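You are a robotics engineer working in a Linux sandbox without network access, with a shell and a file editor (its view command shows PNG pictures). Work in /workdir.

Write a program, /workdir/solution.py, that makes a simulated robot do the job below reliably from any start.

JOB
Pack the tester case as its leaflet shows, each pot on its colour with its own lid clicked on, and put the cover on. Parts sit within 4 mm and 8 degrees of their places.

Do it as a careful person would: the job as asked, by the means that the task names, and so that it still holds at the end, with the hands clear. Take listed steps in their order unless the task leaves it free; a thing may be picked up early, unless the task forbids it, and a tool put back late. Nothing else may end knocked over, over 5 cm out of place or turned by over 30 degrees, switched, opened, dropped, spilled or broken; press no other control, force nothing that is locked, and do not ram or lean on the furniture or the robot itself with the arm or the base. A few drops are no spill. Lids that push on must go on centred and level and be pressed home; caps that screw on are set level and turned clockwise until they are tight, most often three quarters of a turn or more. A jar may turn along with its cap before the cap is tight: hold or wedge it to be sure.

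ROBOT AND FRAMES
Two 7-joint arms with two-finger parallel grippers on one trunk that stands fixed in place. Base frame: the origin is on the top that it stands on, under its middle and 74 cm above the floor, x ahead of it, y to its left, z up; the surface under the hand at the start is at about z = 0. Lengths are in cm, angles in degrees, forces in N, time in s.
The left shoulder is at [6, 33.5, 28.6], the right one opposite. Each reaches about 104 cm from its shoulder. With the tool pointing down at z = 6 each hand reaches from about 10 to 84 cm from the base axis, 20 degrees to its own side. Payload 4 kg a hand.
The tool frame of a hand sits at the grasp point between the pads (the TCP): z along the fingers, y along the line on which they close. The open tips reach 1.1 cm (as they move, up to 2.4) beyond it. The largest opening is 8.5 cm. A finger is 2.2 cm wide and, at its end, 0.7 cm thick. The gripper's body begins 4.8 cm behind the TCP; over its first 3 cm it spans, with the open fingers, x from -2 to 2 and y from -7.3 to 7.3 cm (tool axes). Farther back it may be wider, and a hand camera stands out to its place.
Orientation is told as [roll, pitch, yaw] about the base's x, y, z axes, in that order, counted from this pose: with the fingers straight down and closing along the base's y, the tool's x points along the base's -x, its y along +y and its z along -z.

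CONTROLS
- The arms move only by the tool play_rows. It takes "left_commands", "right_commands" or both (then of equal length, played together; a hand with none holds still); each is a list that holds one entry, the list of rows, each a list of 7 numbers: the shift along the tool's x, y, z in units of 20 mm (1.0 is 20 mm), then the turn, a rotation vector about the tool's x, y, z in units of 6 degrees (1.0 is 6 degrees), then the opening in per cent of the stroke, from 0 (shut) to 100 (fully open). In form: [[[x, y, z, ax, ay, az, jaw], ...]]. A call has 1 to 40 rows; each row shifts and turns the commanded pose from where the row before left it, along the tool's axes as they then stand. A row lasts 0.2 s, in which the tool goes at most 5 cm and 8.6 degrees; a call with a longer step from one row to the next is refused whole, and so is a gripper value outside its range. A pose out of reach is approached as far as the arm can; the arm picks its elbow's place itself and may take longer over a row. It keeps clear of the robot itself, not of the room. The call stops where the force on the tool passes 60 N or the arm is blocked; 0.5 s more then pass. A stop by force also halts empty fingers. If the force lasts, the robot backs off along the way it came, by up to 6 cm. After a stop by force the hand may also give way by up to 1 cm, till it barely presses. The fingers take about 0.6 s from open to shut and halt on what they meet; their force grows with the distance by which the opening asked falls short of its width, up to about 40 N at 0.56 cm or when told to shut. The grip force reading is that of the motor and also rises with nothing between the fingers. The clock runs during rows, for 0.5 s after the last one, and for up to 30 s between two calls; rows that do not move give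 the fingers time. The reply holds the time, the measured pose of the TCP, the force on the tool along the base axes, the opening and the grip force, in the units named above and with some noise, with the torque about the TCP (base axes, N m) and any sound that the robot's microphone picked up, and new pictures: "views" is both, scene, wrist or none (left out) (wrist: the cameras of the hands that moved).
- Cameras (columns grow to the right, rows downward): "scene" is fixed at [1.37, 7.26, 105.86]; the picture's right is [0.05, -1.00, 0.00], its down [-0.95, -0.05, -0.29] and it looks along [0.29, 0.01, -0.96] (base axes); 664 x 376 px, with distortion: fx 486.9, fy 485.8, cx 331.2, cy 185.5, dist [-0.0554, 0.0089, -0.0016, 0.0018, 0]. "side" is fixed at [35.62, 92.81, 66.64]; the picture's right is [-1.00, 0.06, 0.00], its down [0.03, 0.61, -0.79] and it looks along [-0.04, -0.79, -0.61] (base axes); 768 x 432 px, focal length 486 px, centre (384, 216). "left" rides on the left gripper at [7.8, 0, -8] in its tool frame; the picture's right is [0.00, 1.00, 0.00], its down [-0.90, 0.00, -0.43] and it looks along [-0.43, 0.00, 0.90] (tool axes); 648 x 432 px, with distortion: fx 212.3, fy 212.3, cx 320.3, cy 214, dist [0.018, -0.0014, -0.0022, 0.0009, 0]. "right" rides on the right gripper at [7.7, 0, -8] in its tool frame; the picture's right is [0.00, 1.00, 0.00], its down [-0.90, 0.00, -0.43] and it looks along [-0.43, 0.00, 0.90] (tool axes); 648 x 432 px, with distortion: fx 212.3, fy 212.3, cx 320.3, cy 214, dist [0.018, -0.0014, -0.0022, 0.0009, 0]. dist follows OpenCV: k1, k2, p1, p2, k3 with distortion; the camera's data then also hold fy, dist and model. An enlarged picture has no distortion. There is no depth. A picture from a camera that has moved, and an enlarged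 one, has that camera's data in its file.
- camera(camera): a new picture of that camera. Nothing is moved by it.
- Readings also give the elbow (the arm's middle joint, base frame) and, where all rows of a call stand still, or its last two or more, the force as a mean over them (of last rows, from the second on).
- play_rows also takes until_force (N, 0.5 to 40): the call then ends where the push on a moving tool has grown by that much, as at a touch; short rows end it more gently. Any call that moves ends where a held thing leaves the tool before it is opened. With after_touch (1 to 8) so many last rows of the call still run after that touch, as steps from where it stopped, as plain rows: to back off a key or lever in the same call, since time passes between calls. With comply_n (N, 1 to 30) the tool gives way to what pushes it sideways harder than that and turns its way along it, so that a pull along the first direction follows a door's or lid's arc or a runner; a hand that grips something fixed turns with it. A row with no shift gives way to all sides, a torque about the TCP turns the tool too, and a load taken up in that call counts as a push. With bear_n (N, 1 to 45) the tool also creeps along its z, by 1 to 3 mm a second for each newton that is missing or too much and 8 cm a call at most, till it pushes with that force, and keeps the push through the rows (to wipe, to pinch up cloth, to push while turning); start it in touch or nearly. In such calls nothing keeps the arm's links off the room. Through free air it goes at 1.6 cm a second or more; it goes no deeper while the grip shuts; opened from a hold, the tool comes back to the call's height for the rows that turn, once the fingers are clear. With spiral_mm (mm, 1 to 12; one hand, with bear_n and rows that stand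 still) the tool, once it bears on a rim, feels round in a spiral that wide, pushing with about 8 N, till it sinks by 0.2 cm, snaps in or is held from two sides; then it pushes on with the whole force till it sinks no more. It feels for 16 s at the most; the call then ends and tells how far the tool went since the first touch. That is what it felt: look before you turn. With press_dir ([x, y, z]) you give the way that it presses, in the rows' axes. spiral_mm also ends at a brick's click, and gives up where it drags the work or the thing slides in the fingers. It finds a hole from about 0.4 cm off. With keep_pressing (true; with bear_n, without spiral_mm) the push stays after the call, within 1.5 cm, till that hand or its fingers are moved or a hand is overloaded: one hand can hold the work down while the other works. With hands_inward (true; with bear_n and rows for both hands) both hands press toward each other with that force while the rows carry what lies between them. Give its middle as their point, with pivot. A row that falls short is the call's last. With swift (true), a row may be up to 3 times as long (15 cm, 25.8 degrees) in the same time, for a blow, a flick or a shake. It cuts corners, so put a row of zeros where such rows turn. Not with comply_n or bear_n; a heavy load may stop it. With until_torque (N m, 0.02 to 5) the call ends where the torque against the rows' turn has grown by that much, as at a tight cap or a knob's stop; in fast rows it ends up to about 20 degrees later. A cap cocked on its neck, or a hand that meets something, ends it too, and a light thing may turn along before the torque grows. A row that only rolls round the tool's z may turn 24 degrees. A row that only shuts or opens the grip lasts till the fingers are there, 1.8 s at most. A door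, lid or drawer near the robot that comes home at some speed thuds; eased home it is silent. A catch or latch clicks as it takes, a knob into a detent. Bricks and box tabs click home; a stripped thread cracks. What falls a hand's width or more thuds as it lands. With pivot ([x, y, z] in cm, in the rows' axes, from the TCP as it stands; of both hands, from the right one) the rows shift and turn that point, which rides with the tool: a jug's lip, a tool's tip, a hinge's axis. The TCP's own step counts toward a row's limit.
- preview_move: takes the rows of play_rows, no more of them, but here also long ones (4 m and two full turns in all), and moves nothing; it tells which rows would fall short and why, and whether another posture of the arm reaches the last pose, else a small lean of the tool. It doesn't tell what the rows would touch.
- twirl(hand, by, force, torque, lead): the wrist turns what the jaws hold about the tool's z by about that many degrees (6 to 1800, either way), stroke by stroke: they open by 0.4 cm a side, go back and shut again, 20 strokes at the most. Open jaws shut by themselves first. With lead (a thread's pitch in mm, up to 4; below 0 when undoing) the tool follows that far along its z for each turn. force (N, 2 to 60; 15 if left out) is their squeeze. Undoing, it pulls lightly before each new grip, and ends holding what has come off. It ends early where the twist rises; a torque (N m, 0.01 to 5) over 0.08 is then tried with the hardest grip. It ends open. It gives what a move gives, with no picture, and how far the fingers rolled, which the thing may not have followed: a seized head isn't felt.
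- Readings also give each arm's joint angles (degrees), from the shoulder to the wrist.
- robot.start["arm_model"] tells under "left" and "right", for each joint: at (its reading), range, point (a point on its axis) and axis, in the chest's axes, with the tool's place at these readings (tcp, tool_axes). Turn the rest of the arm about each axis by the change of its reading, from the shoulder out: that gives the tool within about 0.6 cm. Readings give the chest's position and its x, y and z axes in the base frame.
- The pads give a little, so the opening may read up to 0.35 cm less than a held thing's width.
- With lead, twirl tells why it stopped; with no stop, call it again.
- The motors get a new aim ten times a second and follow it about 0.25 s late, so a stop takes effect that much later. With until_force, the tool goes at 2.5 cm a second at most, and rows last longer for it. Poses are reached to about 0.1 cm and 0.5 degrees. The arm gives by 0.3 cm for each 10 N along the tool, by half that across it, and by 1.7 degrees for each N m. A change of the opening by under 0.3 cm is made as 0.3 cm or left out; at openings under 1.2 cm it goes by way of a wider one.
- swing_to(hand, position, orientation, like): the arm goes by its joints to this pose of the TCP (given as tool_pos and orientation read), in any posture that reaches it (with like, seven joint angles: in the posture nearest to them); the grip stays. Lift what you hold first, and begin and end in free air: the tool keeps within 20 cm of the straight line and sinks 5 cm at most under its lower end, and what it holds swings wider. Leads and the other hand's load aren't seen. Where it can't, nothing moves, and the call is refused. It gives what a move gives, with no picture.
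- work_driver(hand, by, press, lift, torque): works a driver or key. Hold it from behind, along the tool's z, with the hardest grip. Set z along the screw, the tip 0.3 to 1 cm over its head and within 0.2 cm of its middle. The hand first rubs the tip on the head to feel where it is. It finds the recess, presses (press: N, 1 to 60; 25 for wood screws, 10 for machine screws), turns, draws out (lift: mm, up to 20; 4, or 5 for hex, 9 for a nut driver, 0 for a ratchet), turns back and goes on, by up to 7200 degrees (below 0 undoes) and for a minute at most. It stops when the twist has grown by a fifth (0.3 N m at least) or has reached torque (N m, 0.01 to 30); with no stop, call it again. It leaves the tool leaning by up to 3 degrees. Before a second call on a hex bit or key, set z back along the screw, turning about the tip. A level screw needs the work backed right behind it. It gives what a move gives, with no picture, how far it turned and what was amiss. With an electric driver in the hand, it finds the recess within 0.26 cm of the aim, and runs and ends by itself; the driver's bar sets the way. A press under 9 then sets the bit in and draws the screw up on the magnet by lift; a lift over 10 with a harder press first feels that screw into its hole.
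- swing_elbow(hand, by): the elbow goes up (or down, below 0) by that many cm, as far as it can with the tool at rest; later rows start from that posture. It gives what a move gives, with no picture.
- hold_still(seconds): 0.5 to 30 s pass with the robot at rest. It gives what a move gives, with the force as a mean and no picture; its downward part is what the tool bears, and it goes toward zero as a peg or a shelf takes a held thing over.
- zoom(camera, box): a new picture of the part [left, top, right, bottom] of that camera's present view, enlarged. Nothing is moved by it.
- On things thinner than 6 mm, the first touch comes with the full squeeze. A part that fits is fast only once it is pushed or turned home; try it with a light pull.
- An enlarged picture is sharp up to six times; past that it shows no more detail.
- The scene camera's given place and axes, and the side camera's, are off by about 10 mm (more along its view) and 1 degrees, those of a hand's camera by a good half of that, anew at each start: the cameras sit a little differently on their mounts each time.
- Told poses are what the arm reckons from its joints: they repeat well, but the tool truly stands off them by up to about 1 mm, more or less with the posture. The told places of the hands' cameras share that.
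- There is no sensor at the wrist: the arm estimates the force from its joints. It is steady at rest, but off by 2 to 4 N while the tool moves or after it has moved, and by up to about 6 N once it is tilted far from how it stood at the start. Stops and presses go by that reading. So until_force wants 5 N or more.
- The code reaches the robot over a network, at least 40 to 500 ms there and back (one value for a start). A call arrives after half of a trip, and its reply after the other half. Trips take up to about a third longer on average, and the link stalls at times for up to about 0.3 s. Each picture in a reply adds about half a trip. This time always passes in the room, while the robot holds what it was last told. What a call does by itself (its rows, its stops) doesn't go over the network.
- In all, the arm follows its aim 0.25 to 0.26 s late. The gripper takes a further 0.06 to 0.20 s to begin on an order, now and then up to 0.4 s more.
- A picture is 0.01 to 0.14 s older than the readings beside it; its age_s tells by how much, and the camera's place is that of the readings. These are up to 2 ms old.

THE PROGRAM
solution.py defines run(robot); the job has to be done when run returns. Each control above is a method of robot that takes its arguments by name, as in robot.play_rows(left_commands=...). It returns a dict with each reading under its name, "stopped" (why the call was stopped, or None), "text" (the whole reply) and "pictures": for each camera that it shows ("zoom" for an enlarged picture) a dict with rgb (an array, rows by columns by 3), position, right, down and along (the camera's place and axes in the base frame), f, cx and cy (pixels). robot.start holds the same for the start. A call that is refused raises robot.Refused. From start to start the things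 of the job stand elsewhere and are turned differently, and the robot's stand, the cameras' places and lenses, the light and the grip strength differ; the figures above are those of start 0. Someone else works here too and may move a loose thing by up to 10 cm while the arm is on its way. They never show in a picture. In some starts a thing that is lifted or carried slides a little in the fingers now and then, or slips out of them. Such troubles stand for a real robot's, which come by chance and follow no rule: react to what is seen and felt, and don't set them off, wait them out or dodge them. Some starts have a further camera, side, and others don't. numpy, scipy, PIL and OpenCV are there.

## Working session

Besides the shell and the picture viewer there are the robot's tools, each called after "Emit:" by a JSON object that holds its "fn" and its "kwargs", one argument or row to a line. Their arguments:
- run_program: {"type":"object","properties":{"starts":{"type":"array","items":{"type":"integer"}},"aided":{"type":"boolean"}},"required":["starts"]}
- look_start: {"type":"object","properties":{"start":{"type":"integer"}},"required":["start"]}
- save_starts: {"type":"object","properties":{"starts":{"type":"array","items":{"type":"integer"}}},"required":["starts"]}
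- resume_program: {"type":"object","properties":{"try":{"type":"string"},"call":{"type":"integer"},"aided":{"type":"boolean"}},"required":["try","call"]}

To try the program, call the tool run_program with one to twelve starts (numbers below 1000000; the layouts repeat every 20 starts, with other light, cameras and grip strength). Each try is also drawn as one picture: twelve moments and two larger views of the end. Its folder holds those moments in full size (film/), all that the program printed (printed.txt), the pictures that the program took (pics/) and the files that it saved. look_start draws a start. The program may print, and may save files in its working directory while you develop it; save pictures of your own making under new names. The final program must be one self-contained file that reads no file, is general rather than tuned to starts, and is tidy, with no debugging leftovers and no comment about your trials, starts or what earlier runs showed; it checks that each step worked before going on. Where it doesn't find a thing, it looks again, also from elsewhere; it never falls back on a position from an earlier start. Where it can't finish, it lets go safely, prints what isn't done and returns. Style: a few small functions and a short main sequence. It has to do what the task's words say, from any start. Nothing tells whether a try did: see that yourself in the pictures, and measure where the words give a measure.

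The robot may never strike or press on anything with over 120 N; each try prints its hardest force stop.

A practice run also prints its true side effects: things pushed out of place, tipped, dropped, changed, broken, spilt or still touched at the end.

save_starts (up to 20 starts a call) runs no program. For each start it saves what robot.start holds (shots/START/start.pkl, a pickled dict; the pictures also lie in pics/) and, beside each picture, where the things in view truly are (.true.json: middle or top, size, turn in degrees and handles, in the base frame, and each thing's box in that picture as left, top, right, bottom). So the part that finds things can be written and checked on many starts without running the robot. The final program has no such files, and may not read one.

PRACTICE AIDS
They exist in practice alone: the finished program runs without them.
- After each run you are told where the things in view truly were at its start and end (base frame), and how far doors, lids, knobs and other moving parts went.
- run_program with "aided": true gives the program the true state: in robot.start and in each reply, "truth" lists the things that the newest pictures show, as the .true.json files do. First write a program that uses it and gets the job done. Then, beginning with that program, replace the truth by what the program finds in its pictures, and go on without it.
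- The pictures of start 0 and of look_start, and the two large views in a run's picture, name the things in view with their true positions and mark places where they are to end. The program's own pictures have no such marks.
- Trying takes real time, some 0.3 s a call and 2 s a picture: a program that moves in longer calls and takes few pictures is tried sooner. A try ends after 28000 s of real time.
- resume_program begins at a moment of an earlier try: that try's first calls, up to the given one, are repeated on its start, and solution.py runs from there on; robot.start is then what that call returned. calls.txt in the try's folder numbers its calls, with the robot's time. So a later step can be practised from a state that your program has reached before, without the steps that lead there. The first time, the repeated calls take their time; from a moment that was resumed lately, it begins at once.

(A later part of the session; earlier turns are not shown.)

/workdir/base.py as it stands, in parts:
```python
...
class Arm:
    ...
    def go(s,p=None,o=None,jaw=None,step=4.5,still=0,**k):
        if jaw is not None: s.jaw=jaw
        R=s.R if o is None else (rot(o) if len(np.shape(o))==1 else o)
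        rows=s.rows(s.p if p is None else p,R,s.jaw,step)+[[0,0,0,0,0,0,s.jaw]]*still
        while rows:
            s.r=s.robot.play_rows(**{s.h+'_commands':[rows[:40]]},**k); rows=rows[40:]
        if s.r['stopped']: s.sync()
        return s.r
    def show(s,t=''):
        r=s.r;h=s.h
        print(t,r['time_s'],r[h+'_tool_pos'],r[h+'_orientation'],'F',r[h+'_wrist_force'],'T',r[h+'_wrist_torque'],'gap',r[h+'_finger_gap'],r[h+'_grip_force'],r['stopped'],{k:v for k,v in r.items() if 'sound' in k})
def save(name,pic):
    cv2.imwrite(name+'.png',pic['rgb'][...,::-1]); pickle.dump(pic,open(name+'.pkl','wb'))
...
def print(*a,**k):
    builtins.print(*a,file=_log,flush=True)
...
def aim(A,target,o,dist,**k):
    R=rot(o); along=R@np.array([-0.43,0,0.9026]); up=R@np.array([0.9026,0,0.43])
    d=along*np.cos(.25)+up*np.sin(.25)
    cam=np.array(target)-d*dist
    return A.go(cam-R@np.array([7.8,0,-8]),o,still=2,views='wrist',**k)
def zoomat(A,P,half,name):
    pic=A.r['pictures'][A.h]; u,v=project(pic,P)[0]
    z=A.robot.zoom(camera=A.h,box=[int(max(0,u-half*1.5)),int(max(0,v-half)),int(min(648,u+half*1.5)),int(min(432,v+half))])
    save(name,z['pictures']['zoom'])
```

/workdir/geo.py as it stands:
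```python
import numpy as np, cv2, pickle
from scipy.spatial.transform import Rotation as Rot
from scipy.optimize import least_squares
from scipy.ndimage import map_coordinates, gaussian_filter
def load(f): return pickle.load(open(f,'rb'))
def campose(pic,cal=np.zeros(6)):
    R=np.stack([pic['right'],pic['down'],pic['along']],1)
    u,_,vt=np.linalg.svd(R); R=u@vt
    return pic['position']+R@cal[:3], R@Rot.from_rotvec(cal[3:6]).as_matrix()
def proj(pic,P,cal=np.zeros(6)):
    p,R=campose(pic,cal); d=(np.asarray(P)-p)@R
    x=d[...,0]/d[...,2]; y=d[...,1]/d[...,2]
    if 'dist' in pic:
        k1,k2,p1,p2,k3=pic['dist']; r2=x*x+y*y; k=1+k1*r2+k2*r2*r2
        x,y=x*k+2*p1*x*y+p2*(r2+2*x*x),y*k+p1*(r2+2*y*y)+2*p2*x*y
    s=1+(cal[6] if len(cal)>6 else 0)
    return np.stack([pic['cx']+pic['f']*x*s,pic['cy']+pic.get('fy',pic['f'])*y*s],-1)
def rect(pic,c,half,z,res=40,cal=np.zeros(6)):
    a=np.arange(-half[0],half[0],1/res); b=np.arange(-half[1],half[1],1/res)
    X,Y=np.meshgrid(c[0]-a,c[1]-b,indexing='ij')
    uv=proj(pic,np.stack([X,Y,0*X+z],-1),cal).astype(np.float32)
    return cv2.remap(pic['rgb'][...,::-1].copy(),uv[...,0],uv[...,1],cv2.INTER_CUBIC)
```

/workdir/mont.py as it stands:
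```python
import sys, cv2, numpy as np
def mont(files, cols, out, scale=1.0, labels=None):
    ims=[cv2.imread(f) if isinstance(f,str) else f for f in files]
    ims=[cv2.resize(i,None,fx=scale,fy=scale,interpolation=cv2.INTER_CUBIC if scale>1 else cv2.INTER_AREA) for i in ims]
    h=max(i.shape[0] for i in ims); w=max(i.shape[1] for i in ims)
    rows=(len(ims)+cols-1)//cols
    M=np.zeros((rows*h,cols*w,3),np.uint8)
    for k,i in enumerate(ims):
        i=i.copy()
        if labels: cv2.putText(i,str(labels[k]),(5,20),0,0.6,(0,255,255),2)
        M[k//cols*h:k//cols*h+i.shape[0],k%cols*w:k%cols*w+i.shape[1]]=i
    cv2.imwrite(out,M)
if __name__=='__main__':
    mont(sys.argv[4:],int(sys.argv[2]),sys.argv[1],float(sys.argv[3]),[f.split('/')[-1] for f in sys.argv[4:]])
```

View /workdir/tmp/m.png

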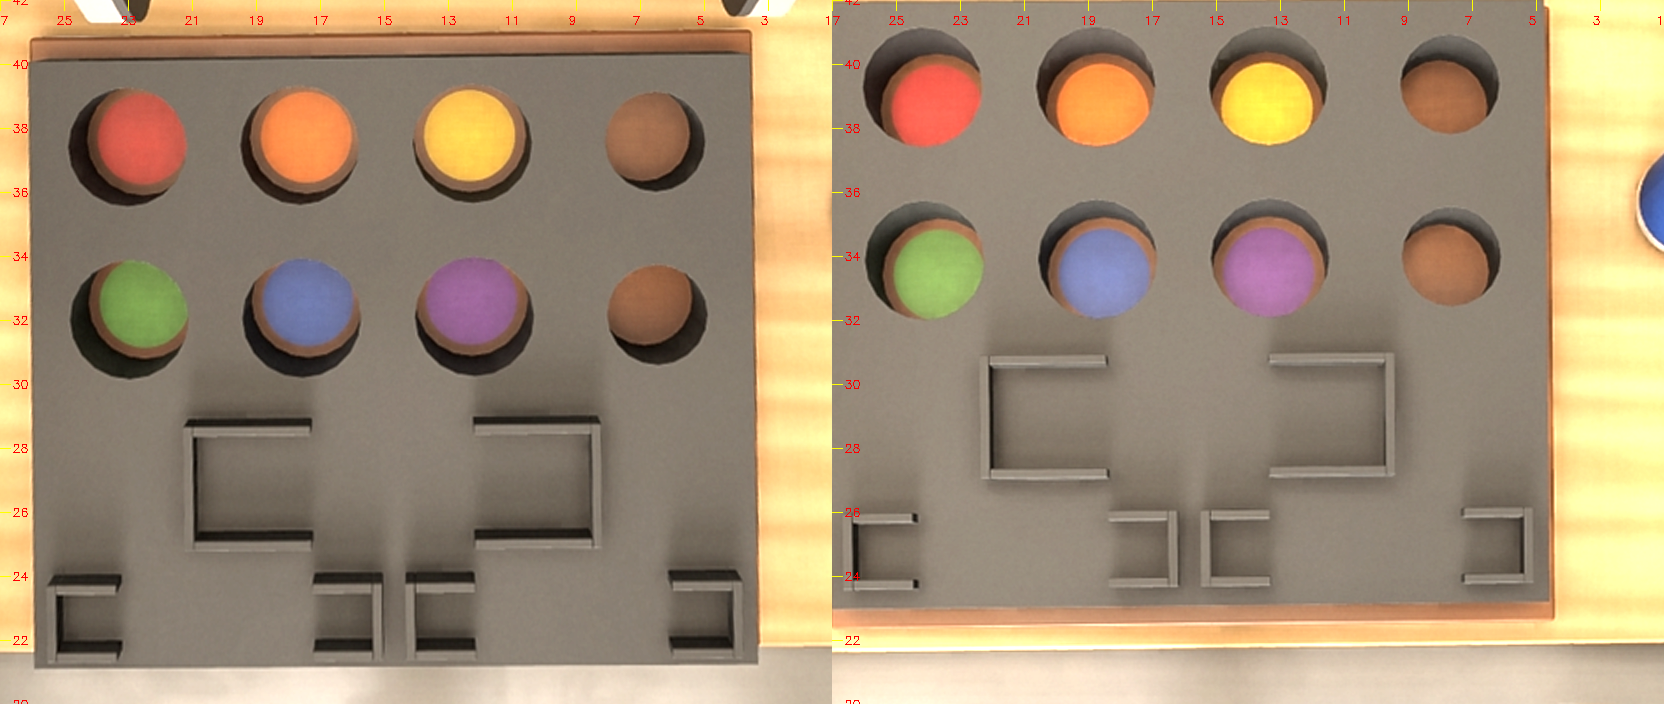

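```bash
cd /workdir && cat > fitcase.py <<'E'
from geo import *
from mont import *
pics=[load(f'runs/003_start0/z{i}.pkl') for i in range(8)]
for p in pics: p['L']=gaussian_filter(np.log(p['rgb'].astype(float)+12),(0.7,0.7,0))
def find(pic,uv,n,reach):
    s=np.arange(-reach,reach+.01,.25)
    q=uv[:,None]+s[None,:,None]*n[:,None]
    v=np.stack([map_coordinates(pic['L'][...,c],[q[...,1],q[...,0]],order=1,mode='nearest') for c in range(3)],-1)
    g=np.linalg.norm(v[:,4:]-v[:,:-4],axis=-1); s=s[2:-2]
    k=np.argmax(g*np.exp(-(s/reach)**2/2),1); i=np.arange(len(k)); k=np.clip(k,1,len(s)-2)
    a,b,c=g[i,k-1],g[i,k],g[i,k+1]
    off=s[k]+.25*np.clip(.5*(a-c)/(a-2*b+c-1e-9),-1,1)
    h,w=pic['L'].shape[:2]
    ok=(b>.05)&(uv[:,0]>5)&(uv[:,0]<w-5)&(uv[:,1]>5)&(uv[:,1]<h-5)
    return uv+off[:,None]*n,ok
def circ(x,y,z,r,n=40):
    a=np.arange(n)*2*np.pi/n
    return np.stack([x+r*np.cos(a),y+r*np.sin(a),z+0*a],1),np.stack([-np.sin(a),np.cos(a),0*a],1)
def line(a,b,n=30):
    a,b=np.array(a,float),np.array(b,float); t=(np.arange(n)+.5)/n
    return a+t[:,None]*(b-a),np.tile((b-a)/np.linalg.norm(b-a),(n,1))
names='cx cy yaw zt hx hy r1 r2 zf rd x1 x2 y1 y2 y3 y4'.split()
def model(m,cam):
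    cx,cy,yaw,zt,hx,hy,r1,r2,zf,rd,x1,x2,*ys=m
    C=[]
    for x in (x1,x2):
        for j,y in enumerate(ys):
            C.append(circ(x,y,zt,r1 if j<3 else r2))
            if j<3: C.append(circ(x,y,zf,rd))
    for s in (1,-1): C+=[line([s*hx,-hy,zt],[s*hx,hy,zt]),line([-hx,s*hy,zt],[hx,s*hy,zt])]
    R=Rot.from_euler('z',yaw).as_matrix()
    return np.vstack([c[0] for c in C])@R.T+[cx,cy,0],np.vstack([c[1] for c in C])@R.T
def blobs(pic):
    hsv=cv2.cvtColor(cv2.GaussianBlur(pic['rgb'],(0,0),1.5),cv2.COLOR_RGB2HSV)
    return hsv
if __name__=='__main__':
    m=np.array([31.7,15.2,0.01,3.3,9.5,11.3,1.85,1.55,2.0,1.45,6.7,1.4,8.4,3,-2.4,-8.1]); cal=np.zeros(7)
    # rough start from a search over the mount's shift
    best=None
    for p in pics: p['G']=gaussian_filter(np.linalg.norm(np.hypot(*np.gradient(p['L'],axis=(0,1))),axis=-1).clip(0,.1),2)
    def score(x):
        mm=m.copy(); mm[:4]=x[6:]; P,_=model(mm,None); t=0
        for p in pics:
            uv=proj(p,P,x[:6]); t+=map_coordinates(p['G'],[uv[:,1],uv[:,0]],order=1).mean()
        return -t
    from scipy.optimize import differential_evolution
    r=differential_evolution(score,[(-1,1)]*3+[(-.02,.02)]*3+[(31,32.3),(14.6,15.8),(-.02,.04),(2.8,3.8)],maxiter=60,popsize=8,seed=0,polish=False)
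    print(r.x.round(3),r.fun); cal[:6]=r.x[:6]; m[:4]=r.x[6:]
    for reach in (6,5,4,3,2.5,2,2):
        P,T=model(m,None); obs=[]
        for p in pics:
            uv=proj(p,P,cal); t=proj(p,P+.01*T,cal)-uv; t/=np.linalg.norm(t,axis=1)[:,None]; n=t[:,::-1]*[1,-1]
            q,ok=find(p,uv,n,reach); obs.append((q,n,ok))
        def res(x):
            P,_=model(x[7:],None)
            return np.concatenate([((proj(p,P,x[:7])-q)*n).sum(1)[ok] for p,(q,n,ok) in zip(pics,obs)])
        r=least_squares(res,np.r_[cal,m],loss='cauchy',f_scale=reach/5,x_scale='jac'); cal,m=r.x[:7],r.x[7:]
        print(reach,np.median(abs(r.fun)),cal.round(4))
    print(dict(zip(names,m.round(3).tolist())))
    pickle.dump((cal,m),open('tmp/cal0.pkl','wb'))
    for p,(q,n,ok) in zip(pics,obs):
        P,_=model(m,None); e=((proj(p,P,cal)-q)*n).sum(1)[ok]; sh=np.linalg.lstsq(n[ok][abs(e)<1],e[abs(e)<1],rcond=None)[0]
        print(np.median(abs(e)).round(2),sh.round(2),p['f'])
E
time python3 fitcase.py
```

```text
[ 1.5200e-01  7.0900e-01  2.1000e-02 -7.0000e-03  1.4000e-02  3.0000e-03
  3.1663e+01  1.5160e+01  7.0000e-03  3.1620e+00] -0.5224808945104901
6 0.5007179078101306 [ 0.2763  0.7678 -0.0923 -0.0039  0.0056  0.0178  0.0085]
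5 0.526861364944906 [ 0.3103  0.7665 -0.1226 -0.0049  0.0053  0.0152  0.0055]
4 0.47466693942494553 [ 0.321   0.7531 -0.1052 -0.0055  0.0054  0.0137  0.0035]
3 0.4467283191576233 [ 0.3094  0.7474 -0.0638 -0.0056  0.0059  0.0133  0.0021]
2.5 0.42725383626522195 [ 0.301   0.7426 -0.0426 -0.0054  0.0062  0.0133  0.0028]
2 0.3574058797548686 [ 0.2997  0.7389 -0.0232 -0.0053  0.0065  0.0123  0.0028]
2 0.2978694800093954 [ 0.3031  0.7425 -0.0432 -0.0052  0.0064  0.0122  0.0036]
{'cx': 31.657, 'cy': 15.286, 'yaw': -0.002, 'zt': 3.263, 'hx': 9.453, 'hy': 11.248, 'r1': 1.827, 'r2': 1.529, 'zf': 2.124, 'rd': 1.491, 'x1': 6.739, 'x2': 1.376, 'y1': 8.176, 'y2': 2.812, 'y3': -2.547, 'y4': -8.211}
0.3 [-0.06 -0.06] 470.1
0.28 [ 0.14 -0.01] 436.8
0.29 [ 0.02 -0.07] 470.1
0.39 [0.2  0.35] 436.8
0.28 [-0.06 -0.  ] 503.7
0.33 [ 0.08 -0.17] 468.6
0.36 [-0.16 -0.02] 470.1
0.23 [-0.09  0.03] 667.3
real	0m8.807s
user	0m12.163s
sys	0m0.192s
```

```bash
cd /workdir && sed -i "s/np.log(p\['rgb'\].astype(float)+12)/p['rgb'].astype(float)\/80/; s/for reach in (6,5,4,3,2.5,2,2)/for reach in (6,5,4,3,2.5,2,2,2,2,2,1.5,1.5,1.5)/" fitcase.py && python3 fitcase.py | tail -11 && python3 -c "
from fitcase import *
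cal,m=load('tmp/cal0.pkl')
ims=[]
for i in (0,2,4,5):
    im=rect(pics[i],m[:2],[10.5,12.5],m[3],34,cal)
    ims.append(np.clip(im*1.8,0,255).astype(np.uint8))
mont(ims,2,'tmp/m.png')
"
```

```text
1.5 0.24185832254199713 [ 0.3047  0.7395 -0.0426 -0.0053  0.0068  0.0109  0.0027]
1.5 0.24260616831377302 [ 0.3039  0.7408 -0.049  -0.0053  0.0069  0.0106  0.0028]
{'cx': 31.658, 'cy': 15.295, 'yaw': -0.001, 'zt': 3.276, 'hx': 9.449, 'hy': 11.248, 'r1': 1.831, 'r2': 1.533, 'zf': 1.946, 'rd': 1.484, 'x1': 6.741, 'x2': 1.375, 'y1': 8.172, 'y2': 2.806, 'y3': -2.56, 'y4': -8.223}
0.23 [-0.1   0.02] 470.1
0.24 [ 0.14 -0.1 ] 436.8
0.23 [-0.   -0.09] 470.1
0.4 [0.28 0.36] 436.8
0.21 [-0.01  0.05] 503.7
0.25 [ 0.12 -0.18] 468.6
0.25 [-0.21 -0.03] 470.1
0.22 [-0.06  0.07] 667.3
```

View /workdir/tmp/m.png

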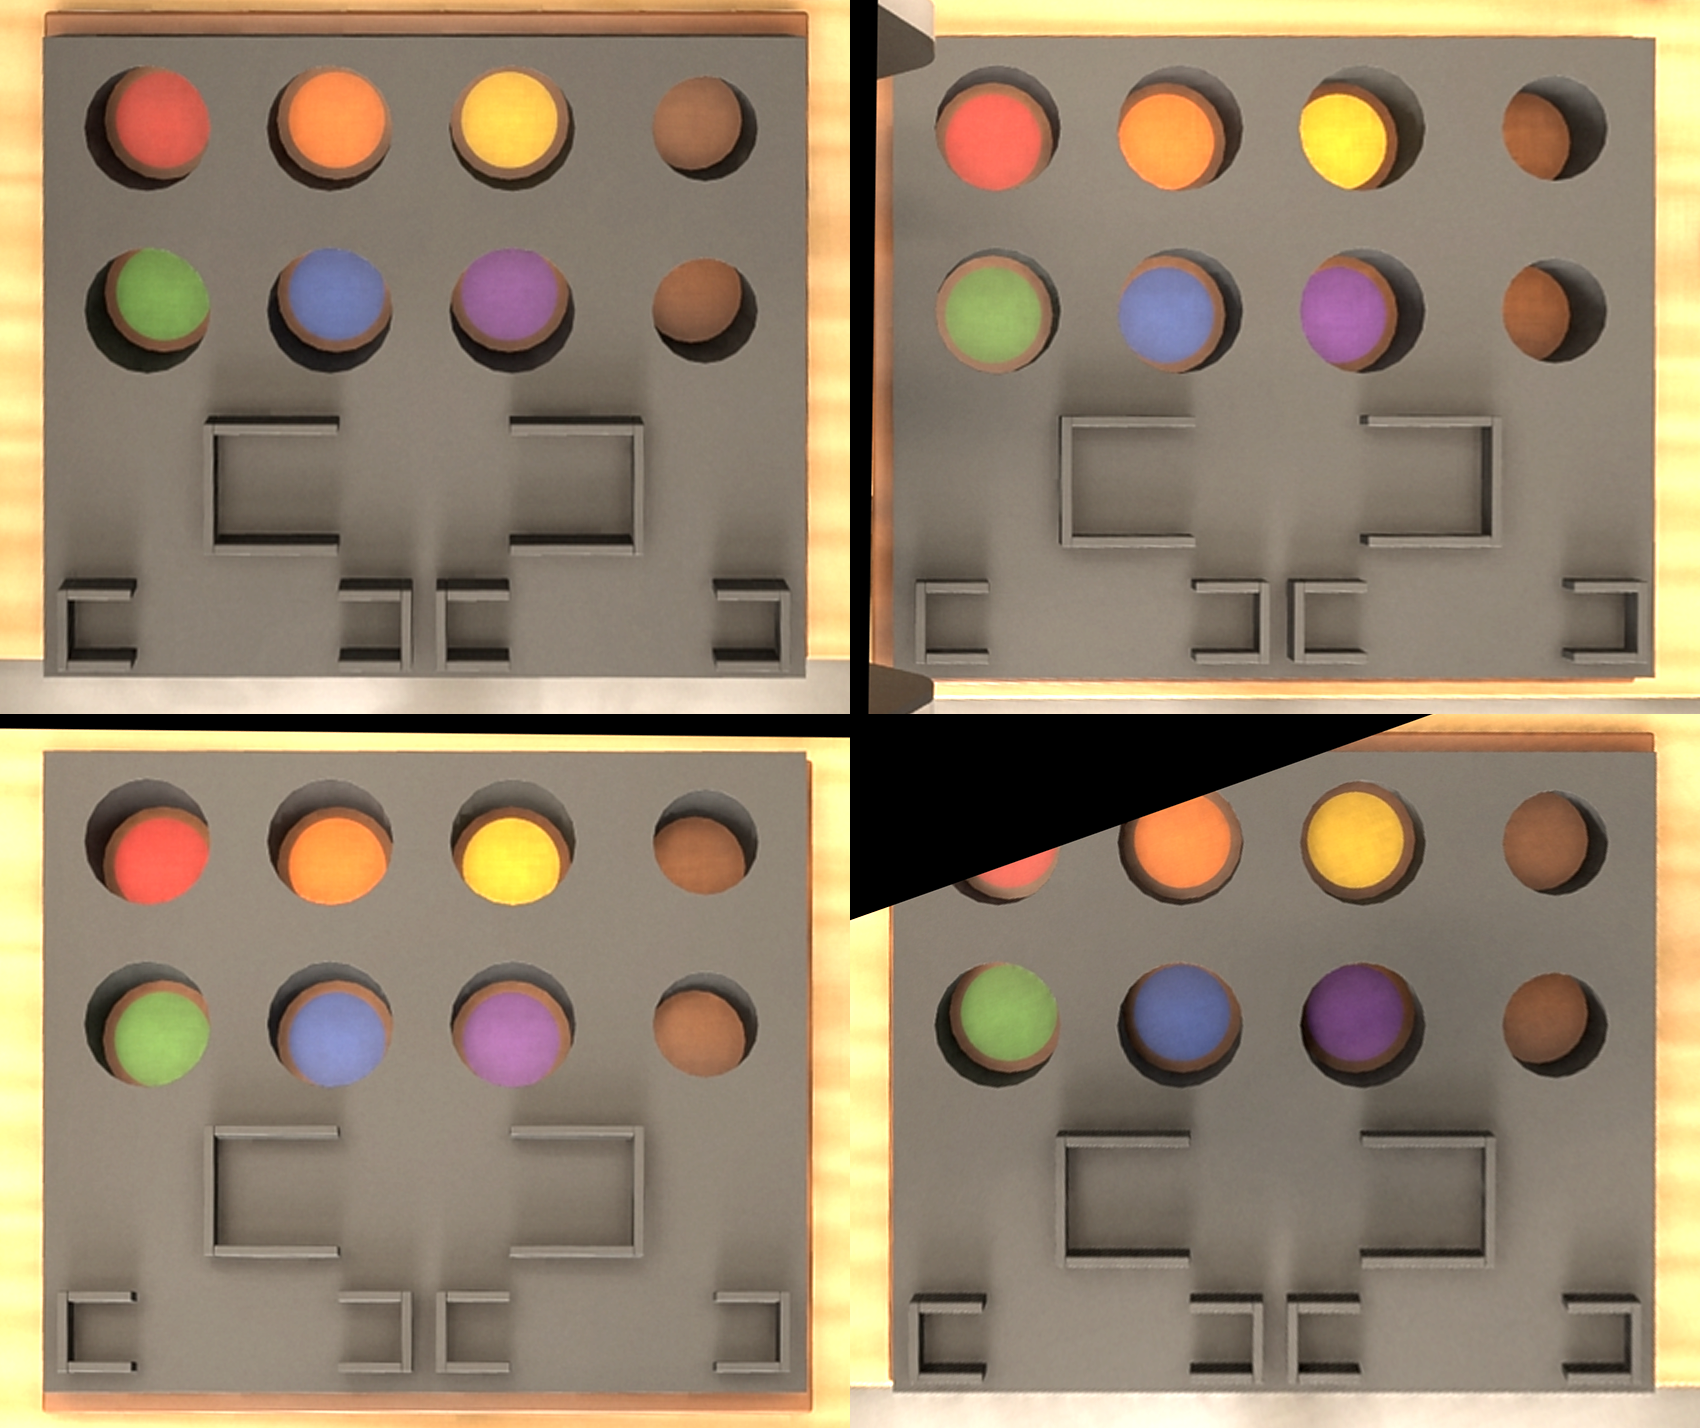

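```bash
cd /workdir
cat base.py > solution.py; cat >> solution.py <<'E'
import time
def run(robot):
    L=Arm(robot,'left');R=Arm(robot,'right')
    R.go([35,-25,30],[0,0,-90]);R.show('R'); print(R.r['right_joint angles'],R.r['right_elbow'])
    L.go([35.6,-1.6,12],[0,0,90],still=2); L.show('a')
    for d in (.03,.03,.03,.05,.05,-.05,-.05,-.05,.1,.1,-.1,-.1,-.04):
        L.go(L.p+[d,d,0]); L.show(L.p.round(2))
    L.go(still=3); L.show(L.p.round(2))
    L.go([35.6,-1.6,8],jaw=70); L.go([35.6,-1.6,5.4],step=1,still=1); L.show('down')
    L.go(jaw=0,still=1); L.show('grip'); print(L.r['text'])
    L.go([35.6,-1.6,9],step=1,views='wrist',still=1); L.show('up')
    save('h0',L.r['pictures']['left']); zoomat(L,L.p+[0,0,-2],60,'hz0')
    W=np.array([31.66+1.4,15.3+2.8])
    L.go([35.6,-1.6,12]); L.go([*W,12]); L.go([*W,9.5],step=1,still=1,views='wrist'); L.show('hover')
    save('h1',L.r['pictures']['left']); zoomat(L,L.p+[0,0,-4],70,'hz1')
    for z in np.arange(8.2,6.1,-.15):
        L.go([*W,z]); L.show(round(z,2))
        if L.r['left_wrist_force'][2]>20: break
    for d in ([.1,0],[.2,0],[.3,0],[0,0],[-.1,0],[-.2,0],[-.3,0],[0,0]):
        L.go([*(W+d),L.p[2] if d!=[.1,0] else L.p[2]+.3]); L.show(d)
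    L.go(jaw=52,still=2); L.show('open')
    L.go(L.p+[0,0,6],step=1,views='wrist',still=1); save('h2',L.r['pictures']['left']); zoomat(L,[*W,5],45,'hz2')
    L.go([30,10,22],jaw=100)
    for i,(P,o,d) in enumerate([([10.4,15.1,2],[0,-30,150],17),([43.1,-4.3,1.5],[0,-35,120],18),([48.8,18,1.5],[0,0,90],20),([48.8,18,1.5],[0,0,20],20),([*W,4],[0,-20,180],16),([31.66-6,15.3+5,3.3],[0,0,180],18),([31.66-6,15.3-5,3.3],[0,0,60],18),([31.66-6,15.3,3.3],[0,25,90],20)]):
        L.go([L.p[0],L.p[1],20])
        r=aim(L,P,o,d); L.show(i); print(r['left_joint angles'],r['left_elbow'], r['text'][:100])
        save(f'o{i}',r['pictures']['left']); zoomat(L,P,[40,36,36,36,45,60,60,75][i],f'oz{i}')
E
```

```text
(no output)
```

Emit:
{"fn": "run_program", "kwargs": {
  "starts": [0]
}}

```text
start 0: the program ran to its end; ended at 123 s after 75 calls; force stops 0; side effects: tc case is still touched; picture: runs/004_start0/film.png
truly, at the start (base frame, cm): red tester middle [32.7, -11.7, 2.9], turned -72.0 degrees; orange tester middle [10.4, 15.1, 2.0], turned -40.0 degrees; yellow tester middle [13.6, -23.1, 2.0], turned -15.0 degrees; green tester middle [9.1, 2.3, 2.0], turned 30.0 degrees; blue tester middle [35.6, -1.6, 2.9], turned 72.0 degrees; purple tester middle [14.5, -13.7, 2.0], turned -28.0 degrees; mini roller middle [51.5, 10.0, 3.4], turned 137.0 degrees; mini brush middle [45.7, 26.8, 1.5], turned -88.0 degrees; mini roller middle [45.0, 1.9, 3.4], turned -4.0 degrees; mini brush middle [50.7, 26.8, 1.5], turned -93.0 degrees; swatch book middle [45.0, 46.1, 1.6], turned -36.0 degrees; case cover middle [27.5, 45.0, 5.0], turned 92.0 degrees; red lid middle [33.3, -22.0, 1.5], turned -25.0 degrees; orange lid middle [42.5, -25.4, 1.5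], turned -161.0 degrees; yellow lid middle [43.1, -4.3, 1.5], turned -92.0 degrees; green lid middle [44.5, -10.6, 1.5], turned 51.0 degrees
truly, at the end (base frame, cm): red tester middle [32.7, -11.7, 2.9], turned -72.0 degrees; orange tester middle [10.4, 15.1, 2.0], turned -40.0 degrees; yellow tester middle [13.6, -23.1, 2.0], turned -15.0 degrees; green tester middle [9.1, 2.3, 2.0], turned 30.0 degrees; blue tester middle [32.9, 18.1, 3.9], turned 81.0 degrees; purple tester middle [14.5, -13.7, 2.0], turned -28.0 degrees; mini roller middle [51.5, 10.0, 3.4], turned 137.0 degrees; mini brush middle [45.7, 26.8, 1.5], turned -88.0 degrees; mini roller middle [45.0, 1.9, 3.4], turned -4.0 degrees; mini brush middle [50.7, 26.8, 1.5], turned -93.0 degrees; swatch book middle [45.0, 46.1, 1.6], turned -36.0 degrees; case cover middle [27.5, 45.0, 5.0], turned 92.0 degrees; red lid middle [33.3, -22.0, 1.5], turned -25.0 degrees; orange lid middle [42.5, -25.4, 1.5], turned -161.0 degrees; yellow lid middle [43.1, -4.3, 1.5], turned -92.0 degrees; green lid middle [44.5, -10.6, 1.5], turned 51.0 degrees
```

```bash
cd /workdir/runs/004_start0; cat log.txt | cut -c1-170 | grep -v -e '^left_' -e '^right_' -e '^time' -e '^$' -e '^chest' | sed 's/None {}//'; python3 -c "
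import sys; sys.path.insert(0,'/workdir')
from mont import *
mont(['h1.png','hz0.png','hz1.png','hz2.png','oz0.png','oz1.png','oz2.png','oz4.png','oz5.png'],3,'/workdir/tmp/m.png',0.9)
"
```

```text
R 3.2 [34.95, -25.06, 29.93] [0.1, -0.1, -90.2] F [1.2, -1.6, -2.2] T [0.26, 0.25, 0.04] gap 8.51 0.0 
[-17.8, 1.3, -33.3, 107.1, 0.8, 71.8, 74.0] [6.4, -33.81, 70.7]
a 7.1 [35.62, -1.56, 12.0] [0.1, -0.1, 90.0] F [-0.5, -0.6, 0.1] T [0.12, -0.05, 0.04] gap 8.51 0.0 
[35.63 -1.57 12.  ] 8.3 [35.63, -1.55, 12.0] [0.1, -0.1, 90.0] F [-0.5, -0.6, 0.2] T [0.12, -0.05, 0.04] gap 8.51 0.1 
[35.66 -1.54 12.  ] 9.5 [35.62, -1.55, 12.0] [0.1, -0.1, 90.0] F [-0.4, -0.6, 0.4] T [0.11, -0.04, 0.03] gap 8.51 0.0 
[35.69 -1.51 12.  ] 10.7 [35.74, -1.46, 11.99] [0.1, -0.1, 90.0] F [-0.8, -0.4, 0.3] T [0.07, -0.13, 0.05] gap 8.51 0.0 
[35.74 -1.46 12.  ] 11.8 [35.74, -1.47, 12.0] [0.1, -0.1, 90.0] F [-0.9, -0.3, 0.2] T [0.06, -0.14, 0.04] gap 8.51 0.1 
[35.79 -1.41 12.  ] 13.1 [35.84, -1.46, 11.99] [0.1, -0.1, 90.0] F [-0.7, -0.3, -0.3] T [0.04, -0.14, 0.06] gap 8.51 0.0 
[35.74 -1.46 12.  ] 14.4 [35.71, -1.47, 11.98] [0.1, -0.1, 90.0] F [-2.8, -0.9, -0.2] T [0.15, -0.43, 0.05] gap 8.51 0.0 
[35.69 -1.51 12.  ] 15.6 [35.72, -1.48, 11.99] [0.1, -0.1, 90.0] F [-2.6, -1.0, -0.4] T [0.17, -0.39, 0.04] gap 8.51 0.1 
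[35.64 -1.56 12.  ] 16.7 [35.63, -1.57, 11.98] [0.1, -0.1, 90.0] F [-1.8, -0.6, 0.6] T [0.16, -0.31, 0.04] gap 8.51 0.0 
[35.74 -1.46 12.  ] 18.0 [35.76, -1.47, 11.99] [0.1, -0.1, 90.0] F [-1.3, -0.9, 0.9] T [0.16, -0.25, 0.02] gap 8.51 0.0 
[35.84 -1.36 12.  ] 19.2 [35.87, -1.37, 11.99] [0.1, -0.1, 90.0] F [-1.5, 0.3, -0.3] T [0.02, -0.32, 0.03] gap 8.51 0.1 
[35.74 -1.46 12.  ] 20.5 [35.76, -1.47, 12.0] [0.1, -0.1, 90.0] F [-0.6, 1.0, 0.1] T [-0.12, -0.18, 0.05] gap 8.51 0.0 
[35.64 -1.56 12.  ] 21.8 [35.64, -1.58, 11.98] [0.1, -0.1, 90.0] F [-0.5, 1.3, 0.3] T [-0.1, -0.15, 0.04] gap 8.51 0.1 
[35.6 -1.6 12. ] 23.0 [35.64, -1.58, 11.97] [0.1, -0.1, 90.0] F [-0.6, 1.0, 0.1] T [-0.08, -0.17, 0.05] gap 8.51 0.1 
[35.6 -1.6 12. ] 24.8 [35.64, -1.58, 11.97] [0.1, -0.1, 90.0] F [-0.5, 1.0, 0.2] T [-0.08, -0.16, 0.05] gap 8.51 0.0 
down 28.4 [35.62, -1.58, 5.44] [0.1, -0.1, 90.0] F [-1.7, 0.0, 0.9] T [0.08, -0.33, 0.04] gap 5.92 0.0 
grip 30.7 [35.6, -1.59, 5.42] [0.1, -0.1, 90.0] F [-1.6, -0.3, 1.1] T [0.12, -0.3, 0.04] gap 3.55 39.4 
left joints allow a turn about the tool's z of: [190.0, -270.0]
up 32.8 [35.59, -1.55, 8.99] [0.1, -0.1, 90.0] F [-1.5, -0.2, -1.4] T [0.02, -0.28, -0.08] gap 3.55 40.1 
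hover 39.2 [33.04, 18.08, 9.5] [0.1, -0.1, 90.0] F [-1.1, -0.2, 0.7] T [0.02, -0.14, 0.06] gap 3.55 39.6 
8.2 41.4 [33.1, 18.1, 8.15] [0.1, -0.1, 90.0] F [-1.5, 0.9, -1.1] T [-0.18, -0.22, -0.03] gap 3.55 39.3 
8.05 42.6 [33.07, 18.09, 8.03] [0.1, -0.1, 90.0] F [-1.8, -0.3, 0.0] T [-0.03, -0.27, -0.03] gap 3.55 40.1 
7.9 43.8 [33.07, 18.1, 7.95] [0.1, -0.1, 90.0] F [-1.6, -1.1, 0.6] T [0.07, -0.25, 0.05] gap 3.55 39.5 
7.75 45.0 [33.08, 18.1, 7.78] [0.1, -0.1, 90.0] F [-0.6, 0.0, -0.1] T [-0.09, -0.12, 0.07] gap 3.55 39.0 
7.6 46.2 [33.06, 18.1, 7.62] [0.1, -0.1, 90.0] F [-1.9, 0.3, 0.1] T [-0.12, -0.33, 0.07] gap 3.55 39.7 
7.45 47.4 [33.08, 18.1, 7.45] [0.1, -0.1, 90.0] F [-2.2, 1.0, -1.1] T [-0.18, -0.35, 0.1] gap 3.55 39.2 
7.3 48.7 [33.05, 18.1, 7.33] [0.1, -0.1, 90.0] F [-1.0, 0.0, -0.2] T [-0.01, -0.23, 0.11] gap 3.55 40.3 
7.15 50.0 [33.04, 18.11, 7.17] [0.1, -0.1, 90.0] F [-0.7, 0.6, -0.2] T [-0.07, -0.15, 0.09] gap 3.55 40.3 
7.0 51.1 [33.08, 18.07, 7.01] [0.1, -0.1, 90.0] F [-0.5, 1.0, 0.5] T [-0.07, -0.12, 0.1] gap 3.55 39.4 
6.85 52.4 [33.08, 18.08, 6.9] [0.1, -0.1, 90.0] F [-1.4, -0.3, 0.1] T [0.14, -0.24, 0.11] gap 3.55 39.5 
6.7 53.6 [33.08, 18.09, 6.74] [0.1, -0.1, 90.0] F [-1.9, -1.0, 1.0] T [0.23, -0.33, 0.16] gap 3.55 39.8 
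6.55 54.8 [33.06, 18.08, 6.58] [0.1, -0.1, 90.0] F [-1.8, -0.5, -0.5] T [0.15, -0.34, 0.18] gap 3.55 39.4 
6.4 56.1 [33.07, 18.06, 6.42] [0.1, -0.1, 90.0] F [-1.3, 0.7, -0.6] T [0.0, -0.23, 0.14] gap 3.55 39.7 
6.25 57.2 [33.08, 18.05, 6.39] [0.1, -0.1, 90.0] F [-1.1, 0.3, 2.7] T [0.05, -0.18, 0.16] gap 3.55 39.4 
[0.1, 0] 58.4 [33.18, 18.1, 6.49] [0.1, -0.1, 90.0] F [-2.3, 1.1, 0.0] T [-0.08, -0.38, 0.13] gap 3.55 39.0 
[0.2, 0] 59.6 [33.21, 18.1, 6.56] [0.3, -0.1, 90.0] F [-3.8, 0.8, -1.0] T [-0.02, -0.29, 0.13] gap 3.55 40.1 
[0.3, 0] 61.0 [33.24, 18.15, 6.57] [0.3, -0.1, 90.0] F [-4.9, 0.0, -0.4] T [0.02, -0.24, 0.1] gap 3.55 39.4 
[0, 0] 62.2 [33.09, 18.1, 6.52] [-0.1, -0.1, 90.0] F [-1.9, 0.2, -2.0] T [0.01, -0.43, 0.08] gap 3.55 39.7 
[-0.1, 0] 63.4 [33.08, 18.1, 6.52] [-0.1, -0.1, 90.0] F [0.3, 0.6, -1.8] T [0.02, -0.47, 0.08] gap 3.55 39.1 
[-0.2, 0] 64.6 [33.0, 18.1, 6.56] [-0.2, -0.1, 90.0] F [1.1, 1.0, -1.1] T [-0.05, -0.44, 0.09] gap 3.55 39.0 
[-0.3, 0] 65.8 [32.95, 18.09, 6.57] [-0.2, -0.1, 90.0] F [1.1, 1.0, -1.2] T [-0.04, -0.4, 0.09] gap 3.55 39.8 
[0, 0] 67.0 [32.99, 18.1, 6.54] [0.1, -0.1, 90.0] F [-2.3, 0.3, -1.0] T [-0.01, -0.35, 0.07] gap 3.55 39.7 
open 68.9 [33.08, 18.08, 6.58] [0.1, -0.1, 90.0] F [-0.8, -0.7, -0.2] T [0.17, -0.16, 0.02] gap 4.45 0.1 
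0 78.6 [10.75, 14.93, 11.8] [-0.2, -29.8, 150.0] F [-1.1, -1.1, -0.1] T [0.03, -0.26, -0.14] gap 8.51 0.1 
[47.5, 25.2, -9.5, 128.7, -11.1, 53.9, -18.3] [18.38, 20.19, 66.71] time_s: 78.6
1 84.8 [44.11, -5.96, 11.95] [-0.1, -34.4, 120.1] F [-1.5, -2.1, -0.2] T [0.31, -0.2, -0.23] gap 8.51 0.1 
[49.6, 73.1, 3.3, 22.8, 4.3, 117.7, 13.1] [32.49, 2.7, 40.81] time_s: 84.8
2 90.3 [48.84, 22.0, 4.92] [-0.4, 0.4, 90.0] F [-1.9, -0.7, 0.1] T [0.14, -0.46, -0.04] gap 8.51 0.1 
[1.9, 39.9, -18.0, 106.5, 19.1, 36.0, 58.5] [32.88, 32.71, 61.01] time_s: 90.3
3 96.1 [52.56, 19.34, 5.0] [-0.5, -0.1, 20.2] F [-0.7, -0.6, 2.1] T [0.06, -0.17, -0.01] gap 8.51 0.1 
[-6.0, 48.0, -35.9, 97.0, 36.3, 46.7, 113.3] [36.77, 36.89, 57.0] time_s: 96.1
4 104.2 [31.27, 18.17, 4.49] [0.7, -19.2, 179.5] F [-1.2, -1.1, -1.0] T [0.15, -0.21, -0.04] gap 8.51 0.1 
[20.9, 36.8, -1.7, 118.5, -9.8, 42.8, -13.8] [29.72, 24.51, 62.3] time_s: 104.2
5 109.2 [23.28, 19.92, 5.95] [0.5, -3.3, 179.7] F [-0.4, -0.8, -0.2] T [0.08, -0.19, -0.01] gap 8.51 0.1 
[31.2, 22.5, -3.0, 144.8, -4.3, 15.3, -29.5] [20.01, 25.08, 67.5] time_s: 109.2
6 116.3 [29.68, 13.7, 5.54] [2.6, 1.9, 59.9] F [-2.5, 0.4, -0.8] T [-0.08, -0.42, 0.09] gap 8.51 0.0 
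[16.2, 31.8, -27.4, 128.8, 26.4, 27.1, 55.8] [27.19, 27.52, 64.51] time_s: 116.3
7 121.1 [27.53, 23.32, 4.84] [3.5, 25.6, 91.7] F [0.1, -1.6, 3.6] T [-0.25, -0.08, 0.29] gap 8.58 0.1 
[-40.0, 41.2, -42.5, 145.1, 8.4, 7.3, 85.0] [26.5, 51.1, 60.5] time_s: 121.1
```

View /workdir/tmp/m.png

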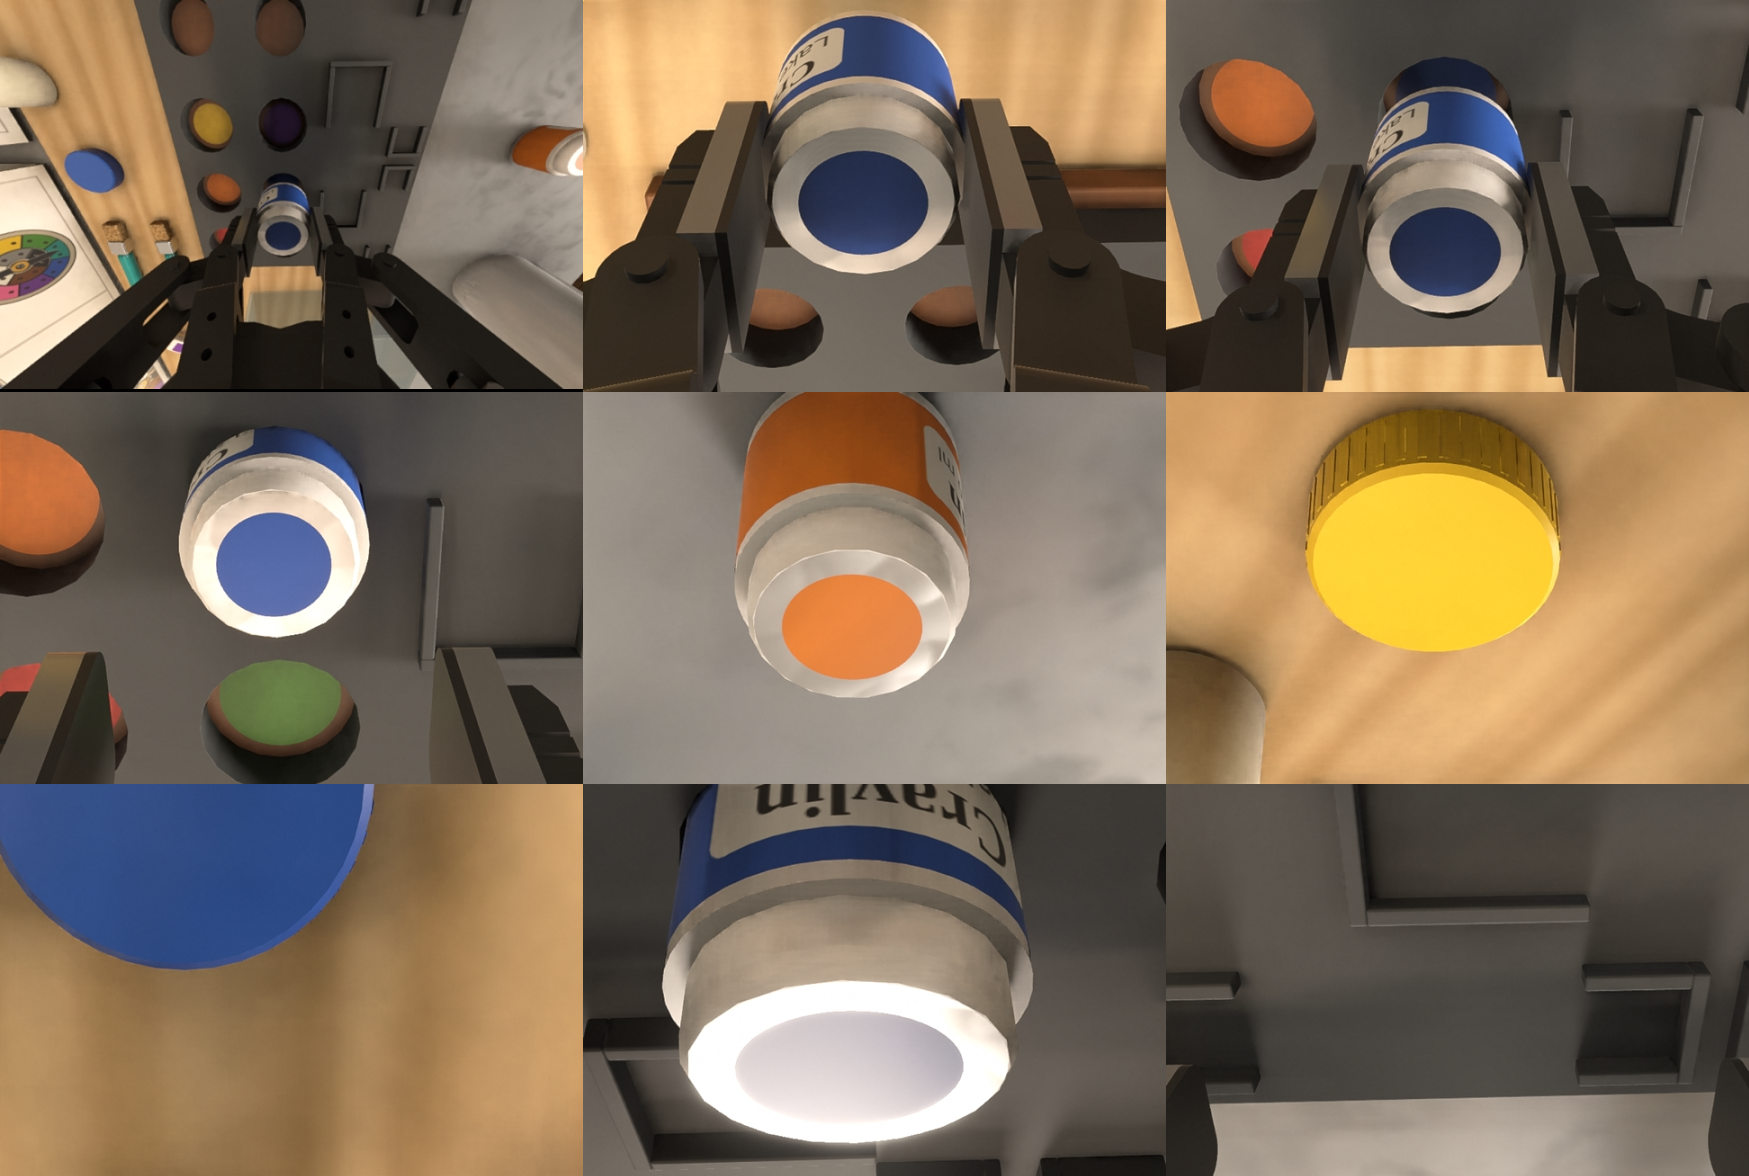

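```bash
cd /workdir
cat > prof.py <<'E'
from fitcase import *
cal,m=load('tmp/cal0.pkl')
def prep(f):
    p=load(f); p['L']=gaussian_filter(p['rgb'].astype(float)/80,(0.7,0.7,0)); return p
def fitrings(items,rings,free,reaches=(25,15,10,6,4,3,3,2,2),fix=()):
    # items: (pic, xyz); rings: function params -> [(r,z,side)] side: 'all','near','far'
    X=np.concatenate([free]+[i[1] for i in items]); nf=len(free)
    def pts(X,k,which=None):
        c=X[nf+3*k:nf+3*k+3]; cam=campose(items[k][0],cal)[0]; Ps=[];Ts=[]
        a0=np.arctan2(cam[1]-items[k][1][1],cam[0]-items[k][1][0])
        for r,z,(lo,hi) in rings(X[:nf])[:which]:
            a=a0+np.radians(np.linspace(lo,hi,50))
            Ps.append(c+np.stack([r*np.cos(a),r*np.sin(a),z+0*a],1)); Ts.append(np.stack([-np.sin(a),np.cos(a),0*a],1))
        return np.vstack(Ps),np.vstack(Ts)
    X0=X.copy()
    for it,reach in enumerate(reaches):
        which=1 if it<2 else None
        obs=[]
        for k,(p,_) in enumerate(items):
            P,T=pts(X,k,which); uv=proj(p,P,cal); t=proj(p,P+.01*T,cal)-uv; t/=np.linalg.norm(t,axis=1)[:,None]; n=t[:,::-1]*[1,-1]
            obs.append((*find(p,uv,n,reach),n))
        def res(X):
            w=np.r_[np.full(nf,.5),np.tile([.01,.01,200],len(items))]; w[list(fix)]=1000
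            return np.concatenate([((proj(p,pts(X,k,which)[0],cal)-q)*n).sum(1)[ok] for k,((p,_),(q,ok,n)) in enumerate(zip(items,obs))]+[(X-X0)*w])
        r=least_squares(res,X,loss='soft_l1',f_scale=reach/5); X=r.x
    print(X[:nf].round(3),X[nf:].round(2),np.median(abs(r.fun)))
    ims=[]
    for k,(p,_) in enumerate(items):
        im=p['rgb'][...,::-1].copy()
        for u,v in proj(p,pts(X,k)[0],cal): cv2.circle(im,(int(round(u)),int(round(v))),1,(255,0,255),-1)
        ims.append(im)
    return ims
if __name__=='__main__':
    A,N,F=(0,353),(-60,60),(120,240)
    ims=fitrings([(prep('runs/004_start0/oz0.pkl'),[10.4,15.1,0]),(prep('runs/003_start0/oz0.pkl'),[35.6,-1.6,.9]),(prep('runs/004_start0/hz2.pkl'),[33.0,18.1,1.9])],
      lambda f:[(f[0],4,A),(f[1],4,A),(f[1],f[2],N),(1.8,f[3],N),(1.8,f[4],N)],[1.1,1.58,3.1,3.05,2.75])
    ims+=fitrings([(prep('runs/004_start0/oz1.pkl'),[43.1,-4.3,.9]),(prep('runs/003_start0/oz1.pkl'),[43.1,-4.3,.9])],
      lambda f:[(f[0],1.2,A),(f[1],f[2],N),(f[1],f[3],N)],[1.8,1.9,1.1,0])
    ims+=fitrings([(prep('runs/003_start0/oz2.pkl'),[45,1.9,.9])],
      lambda f:[(f[0],5,A),(f[1],5,A),(f[2],5,A),(f[3],0,N)],[.62,.3,1.4,1.45])
    mont(ims,3,'tmp/m.png',0.95)
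E
python3 prof.py
```

```text
[1.037 1.467 2.961 3.002 3.002] [ 1.029e+01  1.511e+01 -2.000e-02  3.553e+01 -1.550e+00  9.000e-01
  3.296e+01  1.806e+01  1.900e+00] 0.21702745946212082
[1.878 1.876 1.195 0.117] [43.03 -4.33  0.9  43.03 -4.29  0.9 ] 0.16143730234400594
[0.293 0.293 1.342 1.42 ] [44.94  1.95  0.9 ] 0.25559605128937823
```

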